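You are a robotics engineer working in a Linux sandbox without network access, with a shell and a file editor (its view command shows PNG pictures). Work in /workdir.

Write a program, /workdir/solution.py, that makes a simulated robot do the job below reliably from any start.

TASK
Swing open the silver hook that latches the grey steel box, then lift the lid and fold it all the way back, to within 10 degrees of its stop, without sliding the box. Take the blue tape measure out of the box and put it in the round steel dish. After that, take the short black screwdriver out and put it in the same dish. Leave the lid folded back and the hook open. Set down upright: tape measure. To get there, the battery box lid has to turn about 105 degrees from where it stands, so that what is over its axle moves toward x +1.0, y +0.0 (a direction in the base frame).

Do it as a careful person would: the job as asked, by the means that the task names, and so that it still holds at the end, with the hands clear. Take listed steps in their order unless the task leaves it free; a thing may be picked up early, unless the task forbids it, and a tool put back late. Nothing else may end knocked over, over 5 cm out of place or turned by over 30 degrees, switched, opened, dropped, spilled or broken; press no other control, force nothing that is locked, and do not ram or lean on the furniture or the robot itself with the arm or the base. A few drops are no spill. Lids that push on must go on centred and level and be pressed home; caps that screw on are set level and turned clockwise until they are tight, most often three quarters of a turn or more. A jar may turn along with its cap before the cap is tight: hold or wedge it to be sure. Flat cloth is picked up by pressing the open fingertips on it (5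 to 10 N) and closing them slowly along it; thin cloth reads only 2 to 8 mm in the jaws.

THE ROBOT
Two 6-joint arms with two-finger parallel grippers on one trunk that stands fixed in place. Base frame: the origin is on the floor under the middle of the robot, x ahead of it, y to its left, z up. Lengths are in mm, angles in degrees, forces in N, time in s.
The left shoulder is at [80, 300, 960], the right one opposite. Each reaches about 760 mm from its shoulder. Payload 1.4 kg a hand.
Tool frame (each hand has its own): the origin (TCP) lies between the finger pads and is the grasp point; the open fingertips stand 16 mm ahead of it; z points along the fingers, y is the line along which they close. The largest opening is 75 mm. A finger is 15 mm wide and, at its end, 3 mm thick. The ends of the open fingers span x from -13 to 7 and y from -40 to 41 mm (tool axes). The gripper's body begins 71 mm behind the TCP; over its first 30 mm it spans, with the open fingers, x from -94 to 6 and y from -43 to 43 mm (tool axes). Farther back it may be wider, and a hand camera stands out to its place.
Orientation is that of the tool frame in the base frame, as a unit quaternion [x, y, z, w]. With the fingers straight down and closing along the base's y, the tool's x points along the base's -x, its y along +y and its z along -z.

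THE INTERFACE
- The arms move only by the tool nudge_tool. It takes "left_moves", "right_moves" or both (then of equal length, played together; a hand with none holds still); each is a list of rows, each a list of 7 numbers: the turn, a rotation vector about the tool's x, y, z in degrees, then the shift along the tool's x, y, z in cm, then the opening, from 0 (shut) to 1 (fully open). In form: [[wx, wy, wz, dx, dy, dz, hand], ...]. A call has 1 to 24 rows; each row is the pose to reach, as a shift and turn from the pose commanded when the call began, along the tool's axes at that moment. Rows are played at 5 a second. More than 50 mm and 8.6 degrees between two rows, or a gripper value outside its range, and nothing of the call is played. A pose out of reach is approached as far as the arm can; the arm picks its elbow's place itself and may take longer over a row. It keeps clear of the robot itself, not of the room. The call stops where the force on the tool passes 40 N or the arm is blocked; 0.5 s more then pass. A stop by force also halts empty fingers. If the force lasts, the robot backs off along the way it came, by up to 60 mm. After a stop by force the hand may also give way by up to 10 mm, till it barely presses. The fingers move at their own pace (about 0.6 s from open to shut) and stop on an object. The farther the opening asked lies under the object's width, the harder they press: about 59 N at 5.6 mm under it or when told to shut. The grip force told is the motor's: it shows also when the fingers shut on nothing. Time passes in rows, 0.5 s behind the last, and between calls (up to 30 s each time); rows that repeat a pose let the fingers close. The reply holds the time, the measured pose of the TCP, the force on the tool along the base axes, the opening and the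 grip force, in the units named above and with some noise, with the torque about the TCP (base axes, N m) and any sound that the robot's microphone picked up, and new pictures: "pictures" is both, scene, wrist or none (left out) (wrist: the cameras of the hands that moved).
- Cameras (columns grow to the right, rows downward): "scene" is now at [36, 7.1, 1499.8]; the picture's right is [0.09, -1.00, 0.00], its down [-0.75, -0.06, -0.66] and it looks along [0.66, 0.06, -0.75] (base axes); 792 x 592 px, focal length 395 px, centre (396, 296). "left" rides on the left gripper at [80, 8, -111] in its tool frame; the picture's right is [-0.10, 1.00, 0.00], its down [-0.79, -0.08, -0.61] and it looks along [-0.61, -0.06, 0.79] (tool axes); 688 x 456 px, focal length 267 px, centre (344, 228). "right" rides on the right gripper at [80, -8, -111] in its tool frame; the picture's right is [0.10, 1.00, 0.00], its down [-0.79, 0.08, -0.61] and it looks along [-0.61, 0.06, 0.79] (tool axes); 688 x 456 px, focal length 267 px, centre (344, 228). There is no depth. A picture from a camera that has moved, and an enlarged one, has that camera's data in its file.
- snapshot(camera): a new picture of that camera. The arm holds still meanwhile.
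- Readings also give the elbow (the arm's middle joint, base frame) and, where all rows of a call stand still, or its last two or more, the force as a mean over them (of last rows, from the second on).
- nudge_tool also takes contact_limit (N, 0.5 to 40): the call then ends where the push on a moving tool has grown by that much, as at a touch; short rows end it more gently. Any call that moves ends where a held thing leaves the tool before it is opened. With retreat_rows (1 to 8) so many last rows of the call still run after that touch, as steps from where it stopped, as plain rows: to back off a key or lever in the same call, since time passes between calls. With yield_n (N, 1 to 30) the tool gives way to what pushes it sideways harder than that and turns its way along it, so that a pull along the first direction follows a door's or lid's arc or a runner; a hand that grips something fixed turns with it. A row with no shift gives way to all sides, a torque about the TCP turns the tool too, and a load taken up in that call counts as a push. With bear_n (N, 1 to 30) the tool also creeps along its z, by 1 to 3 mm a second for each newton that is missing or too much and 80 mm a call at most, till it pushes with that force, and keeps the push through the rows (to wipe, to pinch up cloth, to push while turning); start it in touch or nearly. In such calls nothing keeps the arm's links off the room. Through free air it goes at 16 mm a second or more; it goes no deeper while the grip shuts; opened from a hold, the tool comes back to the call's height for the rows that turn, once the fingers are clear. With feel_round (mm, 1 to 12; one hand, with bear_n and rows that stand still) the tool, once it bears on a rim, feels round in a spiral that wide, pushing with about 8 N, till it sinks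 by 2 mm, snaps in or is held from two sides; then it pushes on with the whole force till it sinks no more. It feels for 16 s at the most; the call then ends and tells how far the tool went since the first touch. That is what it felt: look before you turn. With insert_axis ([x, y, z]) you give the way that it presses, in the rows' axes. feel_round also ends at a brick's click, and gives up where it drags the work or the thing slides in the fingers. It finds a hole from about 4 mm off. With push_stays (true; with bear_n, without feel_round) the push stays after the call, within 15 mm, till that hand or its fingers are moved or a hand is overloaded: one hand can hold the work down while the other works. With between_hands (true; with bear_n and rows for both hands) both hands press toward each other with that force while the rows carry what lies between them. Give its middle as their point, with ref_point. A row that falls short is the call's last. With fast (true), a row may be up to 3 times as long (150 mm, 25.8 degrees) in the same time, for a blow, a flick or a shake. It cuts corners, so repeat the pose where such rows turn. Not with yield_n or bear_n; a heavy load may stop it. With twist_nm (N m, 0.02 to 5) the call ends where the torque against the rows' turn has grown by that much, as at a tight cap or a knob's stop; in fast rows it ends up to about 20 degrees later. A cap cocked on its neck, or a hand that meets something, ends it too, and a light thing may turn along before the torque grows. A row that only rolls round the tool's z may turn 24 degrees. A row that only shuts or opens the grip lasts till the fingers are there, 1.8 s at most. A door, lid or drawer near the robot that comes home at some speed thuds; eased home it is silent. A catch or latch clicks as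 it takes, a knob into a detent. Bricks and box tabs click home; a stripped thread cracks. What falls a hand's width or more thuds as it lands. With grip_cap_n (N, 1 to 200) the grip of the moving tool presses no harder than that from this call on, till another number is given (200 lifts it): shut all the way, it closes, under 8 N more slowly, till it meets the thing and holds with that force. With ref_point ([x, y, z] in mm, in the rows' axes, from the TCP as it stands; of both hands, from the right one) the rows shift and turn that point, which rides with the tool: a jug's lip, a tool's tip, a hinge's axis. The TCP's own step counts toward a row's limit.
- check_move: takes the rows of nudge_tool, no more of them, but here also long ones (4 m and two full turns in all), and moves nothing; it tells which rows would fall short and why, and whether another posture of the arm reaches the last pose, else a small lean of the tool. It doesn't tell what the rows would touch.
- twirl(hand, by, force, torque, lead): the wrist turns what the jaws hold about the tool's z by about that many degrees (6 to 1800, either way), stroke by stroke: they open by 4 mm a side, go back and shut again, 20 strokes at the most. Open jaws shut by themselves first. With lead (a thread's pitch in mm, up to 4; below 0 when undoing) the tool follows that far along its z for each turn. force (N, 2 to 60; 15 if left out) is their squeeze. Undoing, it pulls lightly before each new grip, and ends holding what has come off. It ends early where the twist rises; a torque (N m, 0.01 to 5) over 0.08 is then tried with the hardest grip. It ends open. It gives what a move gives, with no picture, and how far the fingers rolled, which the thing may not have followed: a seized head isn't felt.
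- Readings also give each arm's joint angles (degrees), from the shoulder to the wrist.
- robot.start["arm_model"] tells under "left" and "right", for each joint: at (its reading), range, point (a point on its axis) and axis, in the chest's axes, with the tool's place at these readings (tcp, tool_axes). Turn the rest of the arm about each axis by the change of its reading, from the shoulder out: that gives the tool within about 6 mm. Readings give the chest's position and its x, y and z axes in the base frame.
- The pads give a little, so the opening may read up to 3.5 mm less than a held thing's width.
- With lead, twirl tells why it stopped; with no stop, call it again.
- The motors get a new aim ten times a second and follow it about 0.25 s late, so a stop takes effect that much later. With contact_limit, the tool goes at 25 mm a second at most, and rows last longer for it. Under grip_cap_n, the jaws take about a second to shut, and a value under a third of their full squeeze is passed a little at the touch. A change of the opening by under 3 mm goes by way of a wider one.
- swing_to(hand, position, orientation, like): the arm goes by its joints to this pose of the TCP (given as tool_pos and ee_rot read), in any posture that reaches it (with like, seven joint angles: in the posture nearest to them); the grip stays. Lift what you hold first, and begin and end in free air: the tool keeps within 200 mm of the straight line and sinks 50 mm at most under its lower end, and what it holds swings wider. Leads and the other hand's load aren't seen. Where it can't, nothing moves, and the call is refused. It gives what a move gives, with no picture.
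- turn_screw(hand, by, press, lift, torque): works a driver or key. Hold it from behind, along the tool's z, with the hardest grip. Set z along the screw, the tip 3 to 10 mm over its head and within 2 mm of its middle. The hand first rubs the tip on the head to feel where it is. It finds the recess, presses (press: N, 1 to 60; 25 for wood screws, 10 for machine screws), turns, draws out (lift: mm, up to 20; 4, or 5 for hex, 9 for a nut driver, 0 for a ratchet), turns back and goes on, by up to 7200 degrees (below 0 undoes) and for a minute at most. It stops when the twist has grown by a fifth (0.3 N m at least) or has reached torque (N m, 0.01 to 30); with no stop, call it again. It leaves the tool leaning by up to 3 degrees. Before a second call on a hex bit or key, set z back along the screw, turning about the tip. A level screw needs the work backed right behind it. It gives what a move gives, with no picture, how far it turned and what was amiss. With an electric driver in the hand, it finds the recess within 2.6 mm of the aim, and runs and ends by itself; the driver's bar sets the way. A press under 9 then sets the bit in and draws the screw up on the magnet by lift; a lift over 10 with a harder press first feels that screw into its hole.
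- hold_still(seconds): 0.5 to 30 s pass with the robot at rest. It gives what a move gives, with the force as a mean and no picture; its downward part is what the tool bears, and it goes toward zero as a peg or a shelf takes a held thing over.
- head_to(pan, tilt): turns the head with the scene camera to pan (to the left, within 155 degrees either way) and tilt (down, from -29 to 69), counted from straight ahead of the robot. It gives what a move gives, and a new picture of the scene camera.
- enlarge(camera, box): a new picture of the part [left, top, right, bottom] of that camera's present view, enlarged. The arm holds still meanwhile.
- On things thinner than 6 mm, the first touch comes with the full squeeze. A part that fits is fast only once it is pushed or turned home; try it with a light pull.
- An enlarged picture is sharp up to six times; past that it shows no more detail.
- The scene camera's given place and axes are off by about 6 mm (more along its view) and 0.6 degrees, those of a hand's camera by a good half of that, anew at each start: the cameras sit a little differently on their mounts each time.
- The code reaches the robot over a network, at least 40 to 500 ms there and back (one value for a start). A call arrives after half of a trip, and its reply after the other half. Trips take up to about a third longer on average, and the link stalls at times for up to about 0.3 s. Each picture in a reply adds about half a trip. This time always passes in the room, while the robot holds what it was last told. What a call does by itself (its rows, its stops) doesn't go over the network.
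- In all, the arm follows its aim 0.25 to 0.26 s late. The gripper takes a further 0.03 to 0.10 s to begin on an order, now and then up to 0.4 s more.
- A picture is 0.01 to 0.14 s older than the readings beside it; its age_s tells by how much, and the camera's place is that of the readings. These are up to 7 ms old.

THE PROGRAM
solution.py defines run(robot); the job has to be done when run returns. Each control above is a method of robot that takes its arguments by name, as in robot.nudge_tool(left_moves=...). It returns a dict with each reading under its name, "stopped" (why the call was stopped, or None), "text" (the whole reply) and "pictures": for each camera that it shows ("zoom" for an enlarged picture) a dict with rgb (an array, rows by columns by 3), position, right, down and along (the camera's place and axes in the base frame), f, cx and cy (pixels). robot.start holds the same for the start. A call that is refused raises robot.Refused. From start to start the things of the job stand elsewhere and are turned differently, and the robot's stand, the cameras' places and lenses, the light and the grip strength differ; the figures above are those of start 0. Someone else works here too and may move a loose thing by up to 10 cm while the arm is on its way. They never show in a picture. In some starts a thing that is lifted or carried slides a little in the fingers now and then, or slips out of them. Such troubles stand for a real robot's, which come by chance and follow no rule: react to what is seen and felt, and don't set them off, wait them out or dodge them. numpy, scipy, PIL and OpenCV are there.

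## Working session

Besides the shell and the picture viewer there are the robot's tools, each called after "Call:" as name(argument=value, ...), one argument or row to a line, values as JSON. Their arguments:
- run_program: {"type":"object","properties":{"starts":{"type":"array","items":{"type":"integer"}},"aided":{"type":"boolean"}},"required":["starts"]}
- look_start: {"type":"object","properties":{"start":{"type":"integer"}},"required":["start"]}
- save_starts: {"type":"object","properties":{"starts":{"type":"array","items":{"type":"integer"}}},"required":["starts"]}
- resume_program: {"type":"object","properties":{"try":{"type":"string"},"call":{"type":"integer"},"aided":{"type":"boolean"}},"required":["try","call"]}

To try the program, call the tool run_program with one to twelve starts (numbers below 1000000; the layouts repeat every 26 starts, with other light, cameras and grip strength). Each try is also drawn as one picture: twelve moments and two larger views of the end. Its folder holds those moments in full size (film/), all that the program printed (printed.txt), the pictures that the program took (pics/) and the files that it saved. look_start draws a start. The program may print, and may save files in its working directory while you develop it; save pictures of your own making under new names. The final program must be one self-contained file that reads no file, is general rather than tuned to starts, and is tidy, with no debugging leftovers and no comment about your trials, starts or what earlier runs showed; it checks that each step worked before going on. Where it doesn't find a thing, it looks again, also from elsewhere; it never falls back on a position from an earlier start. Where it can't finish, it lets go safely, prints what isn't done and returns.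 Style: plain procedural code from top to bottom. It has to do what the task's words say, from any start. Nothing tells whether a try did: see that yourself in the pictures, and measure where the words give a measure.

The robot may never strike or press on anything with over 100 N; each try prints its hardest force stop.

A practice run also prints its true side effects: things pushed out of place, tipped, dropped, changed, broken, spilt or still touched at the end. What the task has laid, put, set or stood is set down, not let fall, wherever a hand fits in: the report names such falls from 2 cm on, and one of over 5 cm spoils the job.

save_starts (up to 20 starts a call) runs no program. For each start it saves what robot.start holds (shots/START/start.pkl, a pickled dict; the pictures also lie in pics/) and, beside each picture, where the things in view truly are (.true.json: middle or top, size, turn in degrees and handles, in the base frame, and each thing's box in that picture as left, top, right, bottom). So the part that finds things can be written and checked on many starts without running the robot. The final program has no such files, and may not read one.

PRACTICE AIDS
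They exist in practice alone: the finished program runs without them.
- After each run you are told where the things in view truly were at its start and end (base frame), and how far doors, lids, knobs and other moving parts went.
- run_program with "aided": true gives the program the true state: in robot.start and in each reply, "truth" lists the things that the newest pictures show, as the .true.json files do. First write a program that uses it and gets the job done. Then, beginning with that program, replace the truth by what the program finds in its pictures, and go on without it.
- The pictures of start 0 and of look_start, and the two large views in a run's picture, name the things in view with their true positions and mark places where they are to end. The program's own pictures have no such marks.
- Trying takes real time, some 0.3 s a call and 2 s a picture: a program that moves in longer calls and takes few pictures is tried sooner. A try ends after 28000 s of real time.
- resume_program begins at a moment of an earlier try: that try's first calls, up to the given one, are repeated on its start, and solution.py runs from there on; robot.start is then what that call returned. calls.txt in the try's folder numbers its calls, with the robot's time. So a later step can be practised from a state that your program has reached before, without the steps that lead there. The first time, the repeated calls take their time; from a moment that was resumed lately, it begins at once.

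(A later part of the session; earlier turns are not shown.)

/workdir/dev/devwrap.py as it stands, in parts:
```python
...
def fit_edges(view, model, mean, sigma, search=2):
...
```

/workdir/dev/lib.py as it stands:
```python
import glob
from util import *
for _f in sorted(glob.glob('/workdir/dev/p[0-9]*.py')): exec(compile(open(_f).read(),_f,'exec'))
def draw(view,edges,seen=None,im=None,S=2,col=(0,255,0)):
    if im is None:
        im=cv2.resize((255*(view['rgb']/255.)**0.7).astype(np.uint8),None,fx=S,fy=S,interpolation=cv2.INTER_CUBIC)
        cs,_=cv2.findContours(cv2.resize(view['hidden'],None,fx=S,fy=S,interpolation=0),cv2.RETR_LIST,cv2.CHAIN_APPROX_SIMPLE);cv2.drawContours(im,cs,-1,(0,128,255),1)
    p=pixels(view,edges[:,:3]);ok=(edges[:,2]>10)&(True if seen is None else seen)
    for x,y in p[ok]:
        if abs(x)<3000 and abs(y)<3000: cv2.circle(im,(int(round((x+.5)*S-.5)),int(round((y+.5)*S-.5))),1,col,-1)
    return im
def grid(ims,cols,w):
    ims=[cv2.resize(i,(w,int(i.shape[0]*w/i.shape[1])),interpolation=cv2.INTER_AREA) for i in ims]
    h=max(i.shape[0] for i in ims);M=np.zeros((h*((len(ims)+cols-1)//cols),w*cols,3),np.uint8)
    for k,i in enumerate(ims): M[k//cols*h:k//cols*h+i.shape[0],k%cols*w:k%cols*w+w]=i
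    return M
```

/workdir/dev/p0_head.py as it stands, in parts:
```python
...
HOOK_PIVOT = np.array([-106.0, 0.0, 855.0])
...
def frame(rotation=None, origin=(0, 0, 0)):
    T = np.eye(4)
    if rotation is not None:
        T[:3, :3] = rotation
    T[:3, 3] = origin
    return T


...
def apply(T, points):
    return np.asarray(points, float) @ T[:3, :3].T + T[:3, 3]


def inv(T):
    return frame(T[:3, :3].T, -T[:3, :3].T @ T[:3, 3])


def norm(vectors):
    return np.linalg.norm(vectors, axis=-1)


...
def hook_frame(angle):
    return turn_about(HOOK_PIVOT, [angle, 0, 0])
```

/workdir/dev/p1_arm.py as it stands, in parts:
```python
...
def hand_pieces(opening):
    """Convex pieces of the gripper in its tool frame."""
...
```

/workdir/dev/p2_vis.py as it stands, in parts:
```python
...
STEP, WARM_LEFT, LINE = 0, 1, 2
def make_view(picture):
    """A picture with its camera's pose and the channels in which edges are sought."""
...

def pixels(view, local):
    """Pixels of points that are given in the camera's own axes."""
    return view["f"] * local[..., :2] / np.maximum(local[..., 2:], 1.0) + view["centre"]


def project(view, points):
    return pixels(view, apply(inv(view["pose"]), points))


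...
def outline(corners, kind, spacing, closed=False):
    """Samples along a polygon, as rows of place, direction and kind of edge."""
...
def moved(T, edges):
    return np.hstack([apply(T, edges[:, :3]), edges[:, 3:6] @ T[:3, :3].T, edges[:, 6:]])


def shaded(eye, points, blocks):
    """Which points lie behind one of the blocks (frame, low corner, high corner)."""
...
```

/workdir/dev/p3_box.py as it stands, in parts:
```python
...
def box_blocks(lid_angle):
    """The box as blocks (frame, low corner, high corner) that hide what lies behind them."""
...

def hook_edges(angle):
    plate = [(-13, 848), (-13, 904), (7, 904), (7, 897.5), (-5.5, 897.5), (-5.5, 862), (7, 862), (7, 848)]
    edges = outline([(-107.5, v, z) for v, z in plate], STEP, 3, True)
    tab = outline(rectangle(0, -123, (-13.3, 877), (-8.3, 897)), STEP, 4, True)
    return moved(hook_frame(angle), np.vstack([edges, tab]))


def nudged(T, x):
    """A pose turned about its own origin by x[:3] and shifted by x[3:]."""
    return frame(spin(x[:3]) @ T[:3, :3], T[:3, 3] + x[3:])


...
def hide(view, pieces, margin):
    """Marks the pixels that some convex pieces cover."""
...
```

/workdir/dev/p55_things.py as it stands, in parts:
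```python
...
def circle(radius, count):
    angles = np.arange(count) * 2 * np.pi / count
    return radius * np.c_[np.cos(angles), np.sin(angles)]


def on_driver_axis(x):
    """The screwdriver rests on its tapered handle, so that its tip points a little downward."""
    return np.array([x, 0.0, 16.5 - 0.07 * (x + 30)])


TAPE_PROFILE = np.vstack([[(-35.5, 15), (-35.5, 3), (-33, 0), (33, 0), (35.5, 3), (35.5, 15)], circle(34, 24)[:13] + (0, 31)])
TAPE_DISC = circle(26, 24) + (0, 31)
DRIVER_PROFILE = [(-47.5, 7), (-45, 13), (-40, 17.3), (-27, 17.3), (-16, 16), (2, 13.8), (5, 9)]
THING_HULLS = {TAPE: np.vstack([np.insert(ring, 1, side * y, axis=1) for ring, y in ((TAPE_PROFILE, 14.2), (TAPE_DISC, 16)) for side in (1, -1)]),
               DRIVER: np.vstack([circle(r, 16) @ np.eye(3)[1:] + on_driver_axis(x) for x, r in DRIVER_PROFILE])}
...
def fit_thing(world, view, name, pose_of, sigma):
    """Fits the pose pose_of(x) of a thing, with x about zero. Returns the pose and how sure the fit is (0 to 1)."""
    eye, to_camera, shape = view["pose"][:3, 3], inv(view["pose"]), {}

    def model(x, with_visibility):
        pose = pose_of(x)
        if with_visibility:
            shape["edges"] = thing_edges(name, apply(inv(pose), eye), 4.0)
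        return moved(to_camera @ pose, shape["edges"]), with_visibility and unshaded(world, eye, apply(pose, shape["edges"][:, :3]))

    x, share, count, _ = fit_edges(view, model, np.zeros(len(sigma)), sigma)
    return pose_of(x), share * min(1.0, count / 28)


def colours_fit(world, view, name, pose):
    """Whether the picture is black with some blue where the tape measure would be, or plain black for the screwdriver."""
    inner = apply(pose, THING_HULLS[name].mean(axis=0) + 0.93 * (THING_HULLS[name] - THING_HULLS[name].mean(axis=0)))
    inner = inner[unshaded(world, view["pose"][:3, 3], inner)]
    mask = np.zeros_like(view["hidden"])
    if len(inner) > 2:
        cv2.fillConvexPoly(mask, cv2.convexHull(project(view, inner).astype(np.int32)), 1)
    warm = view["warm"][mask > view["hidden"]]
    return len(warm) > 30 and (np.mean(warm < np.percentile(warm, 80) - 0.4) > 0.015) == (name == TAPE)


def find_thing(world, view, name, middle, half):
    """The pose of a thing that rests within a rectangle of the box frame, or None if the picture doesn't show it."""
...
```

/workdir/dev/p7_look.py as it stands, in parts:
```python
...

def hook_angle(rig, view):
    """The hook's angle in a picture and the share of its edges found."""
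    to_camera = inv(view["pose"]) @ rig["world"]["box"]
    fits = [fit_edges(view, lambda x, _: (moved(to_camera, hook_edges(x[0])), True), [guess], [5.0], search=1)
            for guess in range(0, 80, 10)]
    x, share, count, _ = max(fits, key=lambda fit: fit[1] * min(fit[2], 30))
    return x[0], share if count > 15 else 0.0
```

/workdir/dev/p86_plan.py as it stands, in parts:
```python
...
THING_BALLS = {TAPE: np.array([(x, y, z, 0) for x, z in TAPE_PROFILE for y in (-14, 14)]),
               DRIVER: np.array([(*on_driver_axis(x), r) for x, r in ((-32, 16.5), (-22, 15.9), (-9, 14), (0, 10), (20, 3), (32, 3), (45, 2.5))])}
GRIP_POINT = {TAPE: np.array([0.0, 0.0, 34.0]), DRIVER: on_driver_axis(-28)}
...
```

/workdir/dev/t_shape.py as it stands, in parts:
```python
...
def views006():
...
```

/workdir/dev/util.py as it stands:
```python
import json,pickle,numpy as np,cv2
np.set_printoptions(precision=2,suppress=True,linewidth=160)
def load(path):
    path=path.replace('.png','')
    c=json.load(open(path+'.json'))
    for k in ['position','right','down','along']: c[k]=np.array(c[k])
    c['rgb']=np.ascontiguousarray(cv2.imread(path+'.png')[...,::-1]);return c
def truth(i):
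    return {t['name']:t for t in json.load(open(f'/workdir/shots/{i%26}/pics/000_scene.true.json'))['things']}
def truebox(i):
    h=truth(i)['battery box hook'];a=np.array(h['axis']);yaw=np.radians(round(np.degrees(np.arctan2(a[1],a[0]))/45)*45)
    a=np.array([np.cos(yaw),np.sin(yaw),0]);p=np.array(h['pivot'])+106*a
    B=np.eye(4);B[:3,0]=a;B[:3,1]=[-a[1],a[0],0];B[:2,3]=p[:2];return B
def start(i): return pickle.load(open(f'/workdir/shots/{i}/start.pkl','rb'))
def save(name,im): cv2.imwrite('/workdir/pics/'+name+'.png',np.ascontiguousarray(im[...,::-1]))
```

View /workdir/pics/m1.png

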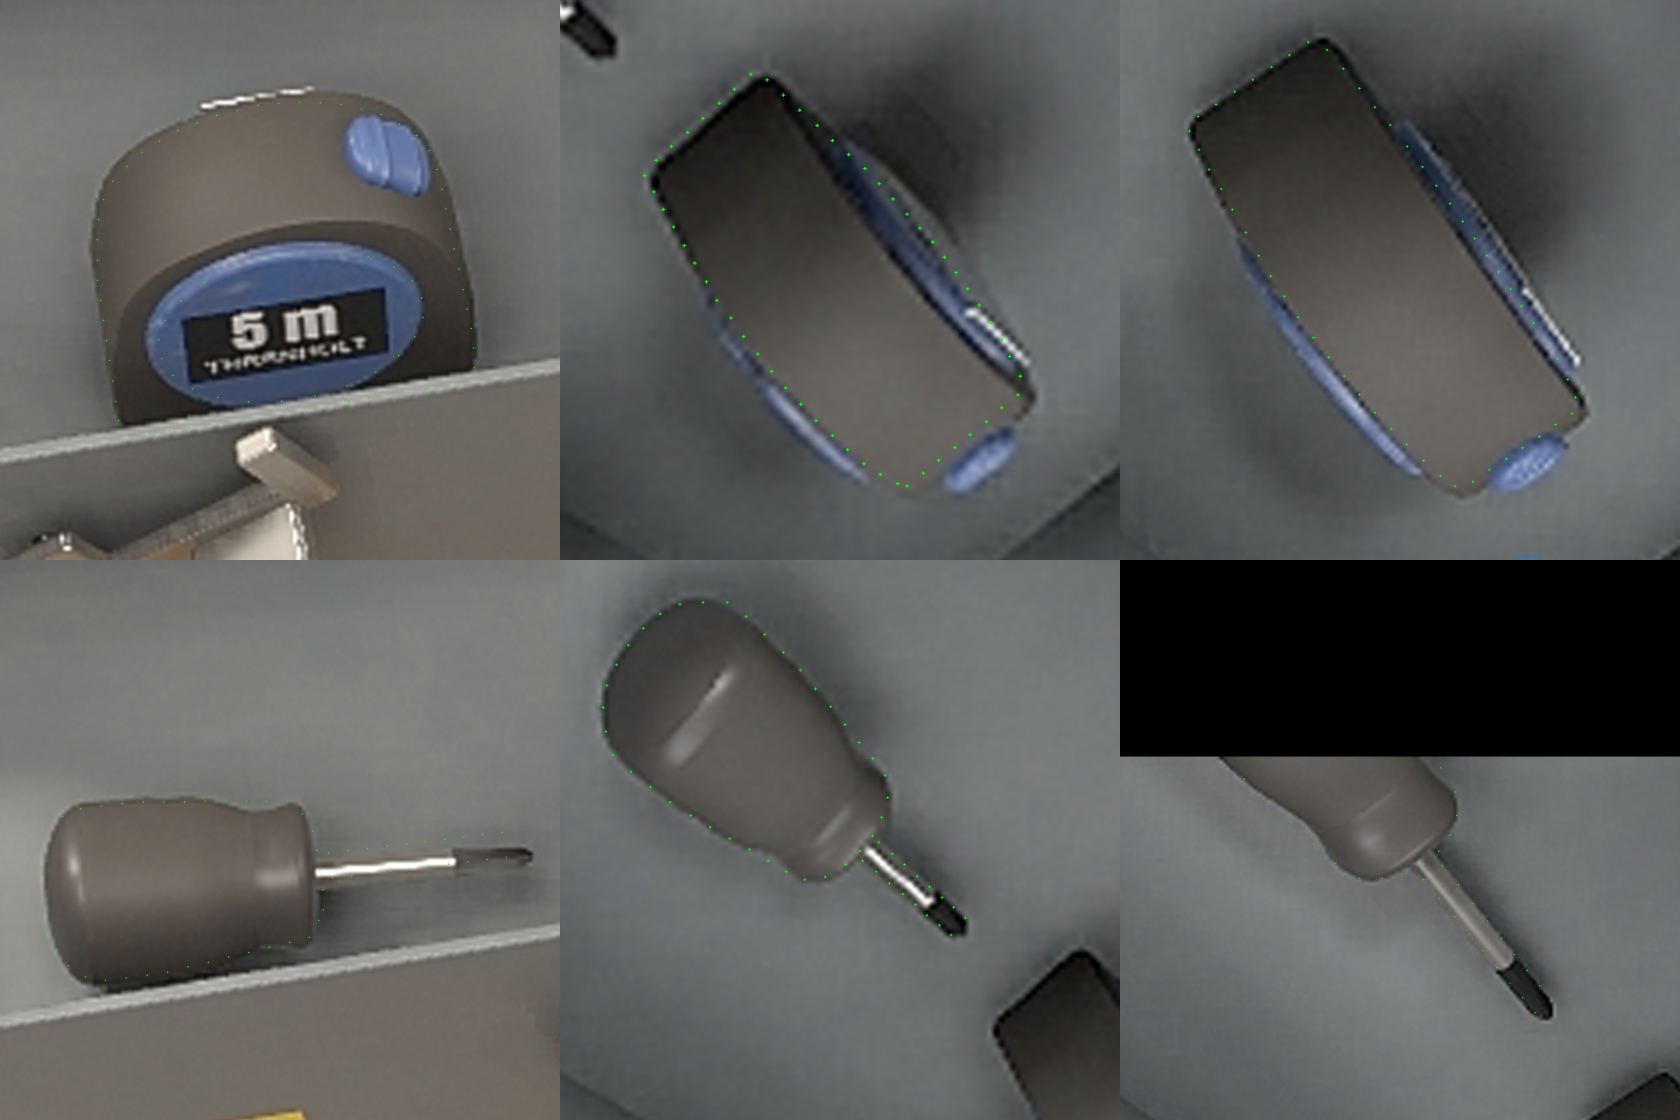

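```bash
cd /workdir/dev; python3 - <<'E'
s=open('p55_things.py').read()
s=s.replace("16.5 - 0.07 * (x + 30)","17.0 - 0.125 * (x + 33)")
s=s.replace("TAPE_PROFILE = np.vstack([[(-35.5, 15), (-35.5, 3), (-33, 0), (33, 0), (35.5, 3), (35.5, 15)], circle(34, 24)[:13] + (0, 31)])",
"""TAPE_HALF = [(33, 0), (35.5, 3), (35.8, 18), (35, 31), (33.6, 42), (30.5, 50.5), (26, 57), (19.5, 62), (11, 65), (3, 66)]
TAPE_PROFILE = np.array(TAPE_HALF + [(-x, z) for x, z in TAPE_HALF[::-1]], float)""")
s=s.replace("((TAPE_PROFILE, 14.2), (TAPE_DISC, 16))","((TAPE_PROFILE, 13.8), (TAPE_DISC, 16.3))")
s=s.replace('''    eye, to_camera, shape = view["pose"][:3, 3], inv(view["pose"]), {}
''','''    eye, to_camera, shape = view["pose"][:3, 3], inv(view["pose"]), {}
    view = coarser(view, 1.1 * norm(pose_of(np.zeros(len(sigma)))[:3, 3] - eye))
''')
s=s.replace("+ 0.93 * (THING","+ 1.04 * (THING").replace("np.percentile(warm, 80) - 0.4) > 0.015","np.percentile(warm, 70) - 0.42) > 0.012")
open('p55_things.py','w').write(s)
s=open('p2_vis.py').read()
s=s.replace('''def pixels(view''','''def coarser(view, focal_length):
    """The view reduced to a focal length, if it is finer than that."""
    scale = focal_length / view["f"]
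    if scale >= 1:
        return view
    small = {key: cv2.resize(view[key], None, fx=scale, fy=scale, interpolation=cv2.INTER_AREA) for key in ("rgb", "light", "warm", "hidden")}
    small.update({key: cv2.GaussianBlur(small[key], (0, 0), 0.8 * np.sqrt(1 - scale ** 2)) for key in ("light", "warm")})
    return dict(view, **small, f=focal_length, centre=(view["centre"] + 0.5) * scale - 0.5)


def pixels(view''',1)
open('p2_vis.py','w').write(s)
s=open('p86_plan.py').read()
s=s.replace("(-22, 15.9), (-9, 14), (0, 10)","(-22, 15.5), (-9, 13.5), (0, 10)")
open('p86_plan.py','w').write(s)
E
python3 t_shape.py; python3 - <<'E'
from t_shape import *
for w,v in views006():
    for name in (TAPE,DRIVER):
        P=find_thing(w,v,name,(0,0),(90,185))
        if P is None: print(name,None);continue
        S=inv(w['box'])@P;print(name,S[:3,3],np.degrees(np.arctan2(S[1,0],S[0,0])).round(1))
E
```

```text
tape measure [0.03 0.3  0.16] 1.6 0.8507462686567164 True
tape measure [ 0.97 -0.98  0.01] -1.2 0.9636363636363636 True
tape measure [-0.04 -1.14 -0.24] -1.2 0.8545454545454545 True
screwdriver [ 1.28 -1.82 -0.12] 1.3 0.5423728813559322 True
screwdriver [-0.59 -0.36  0.  ] -0.7 0.9433962264150944 True
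screwdriver [0.27 0.01 0.  ] -0.5 0.875 True
tape measure [-10.66 -50.01 764.1 ] 91.7
screwdriver None
tape measure [-11.85 -50.22 764.41] 88.6
screwdriver [-10.34  60.74 764.06] -90.7
tape measure [-12.18 -49.71 763.98] 88.8
screwdriver [ -9.99  59.61 763.94] -90.5
```

```bash
cd /workdir/dev; ls ../runs/006_start1/pics/*.png | head -9 | xargs -n1 basename | tr '\n' ' '; python3 - <<'E'
s=open('p3_box.py').read()
i=s.index('def hook_edges');j=s.index('def nudged')
s=s[:i]+'''HOOK_PLATE = [(-13, 848), (-13, 904), (7, 904), (7, 897.5), (-5.5, 897.5), (-5.5, 862), (7, 862), (7, 848)]
HOOK_TAB = [(-13.3, 877), (-13.3, 897), (-8.3, 897), (-8.3, 877)]
HOOK_PARTS = [((-109, -13, 848), (-103, -5.5, 904)), ((-109, -13, 897.5), (-103, 7, 904)), ((-109, -13, 848), (-103, 7, 862)),
              ((-124, -13.3, 877), (-108, -8.3, 897))]


def hook_edges():
    """Edge samples of the shut hook."""
    parts = []
    for corners, front, back in ((HOOK_PLATE, -109, -103), (HOOK_TAB, -124, -109)):
        parts += [outline([(u, v, z) for v, z in corners], STEP, 3, True) for u in (front, back)]
        parts += [outline([(front, v, z), (back, v, z)], STEP, 3) for v, z in corners]
    return np.vstack(parts)


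'''+s[j:]
open('p3_box.py','w').write(s)
s=open('p7_look.py').read()
i=s.index('def hook_angle')
s=s[:i]+'''def hook_angle(world, view):
    """The hook's angle in a picture, or None if it isn't clear to see."""
    to_camera, edges = inv(view["pose"]) @ world["box"], hook_edges()
    eye = inv(to_camera)[:3, 3]
    view = coarser(view, 1.8 * norm(eye - HOOK_PIVOT))

    def model(x, with_visibility):
        turned = moved(frame(None, x[1:]) @ hook_frame(x[0]), edges)
        blocks = box_blocks(world["lid"]) + [(frame(None, x[1:]) @ hook_frame(x[0]), *part) for part in HOOK_PARTS]
        return moved(to_camera, turned), with_visibility and ~shaded(eye, turned[:, :3], blocks)

    fits = [fit_edges(view, model, [guess, 0, 0, 0], [4, 0.7, 0.7, 0.7], search=1) for guess in range(0, 80, 10)]
    x, share, count, _ = max(fits, key=lambda fit: fit[1] * min(fit[2], 50))
    return x[0] if share > 0.6 and count > 30 else None
'''
open('p7_look.py','w').write(s)
E
python3 - <<'E'
from t_shape import *
import glob
d=pickle.load(open('../runs/006_start1/dev.pkl','rb'));V=d['views']
fs=sorted(glob.glob('../runs/006_start1/pics/*_left.png'));print(fs[:6])
_f=fit_edges
import lib
L=[]
def spy(view,model,*a,**k):
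    o=_f(view,model,*a,**k);L.append((o,view,model));return o
ims=[]
items=[]
for f,k in zip([f for f in fs if '000' not in f][:4],(3,4,5,6)):
    w=V[k][2];v=make_view(load(f));v['pose']=nudged(V[k][5]['left'],V[k+1][3]['left'])@V[k][4]['left']
    hide(v,[apply(nudged(V[k][5]['left'],V[k+1][3]['left']),p) for p in hand_pieces(V[k][6]['left'])],3);items.append((w,v))
items.append(views006()[0])
lib.fit_edges=spy
for w,v in items:
    L.clear();print(hook_angle(w,v),[(round(o[0][0]),round(o[1],2),o[2]) for o,_,_ in L])
    o,vv,m=max(L,key=lambda l:l[0][1]*min(l[0][2],50))
    im=draw(vv,*m(o[0],True),S=5);c=(5*project(vv,apply(w['box'],(-110,-12,875)))).astype(int);im=np.pad(im,((400,400),(400,400),(0,0)));ims.append(im[c[1]:c[1]+800,c[0]:c[0]+800])
save('m1',grid(ims,5,360))
E
```

```text
000_left.png 000_right.png 000_scene.png 009_scene.png 010_scene.png 011_zoom.png 016_left.png 021_left.png 034_left.png ['../runs/006_start1/pics/000_left.png', '../runs/006_start1/pics/016_left.png', '../runs/006_start1/pics/021_left.png', '../runs/006_start1/pics/034_left.png', '../runs/006_start1/pics/038_left.png', '../runs/006_start1/pics/043_left.png']
2.728685961479185 [(2, 0.78, 125), (3, 0.83, 126), (13, 0.63, 137), (30, 0.43, 132), (35, 0.4, 131), (43, 0.32, 137), (60, 0.23, 129), (64, 0.22, 129)]
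4.726662409813301 [(3, 0.85, 60), (5, 0.9, 59), (7, 0.89, 61), (28, 0.37, 97), (38, 0.5, 117), (42, 0.41, 120), (62, 0.26, 134), (65, 0.28, 134)]
63.26935755792161 [(-5, 0.39, 115), (4, 0.35, 133), (27, 0.38, 132), (35, 0.4, 132), (38, 0.47, 131), (56, 0.55, 130), (63, 0.74, 131), (64, 0.74, 131)]
55.46396577650881 [(-1, 0.41, 135), (9, 0.38, 138), (23, 0.49, 134), (33, 0.47, 121), (48, 0.71, 105), (55, 0.82, 100), (62, 0.69, 90), (65, 0.67, 88)]
61.23829098927565 [(2, 0.37, 134), (4, 0.39, 131), (25, 0.49, 131), (34, 0.51, 133), (46, 0.53, 134), (58, 0.68, 135), (61, 0.76, 135), (63, 0.76, 135)]
```

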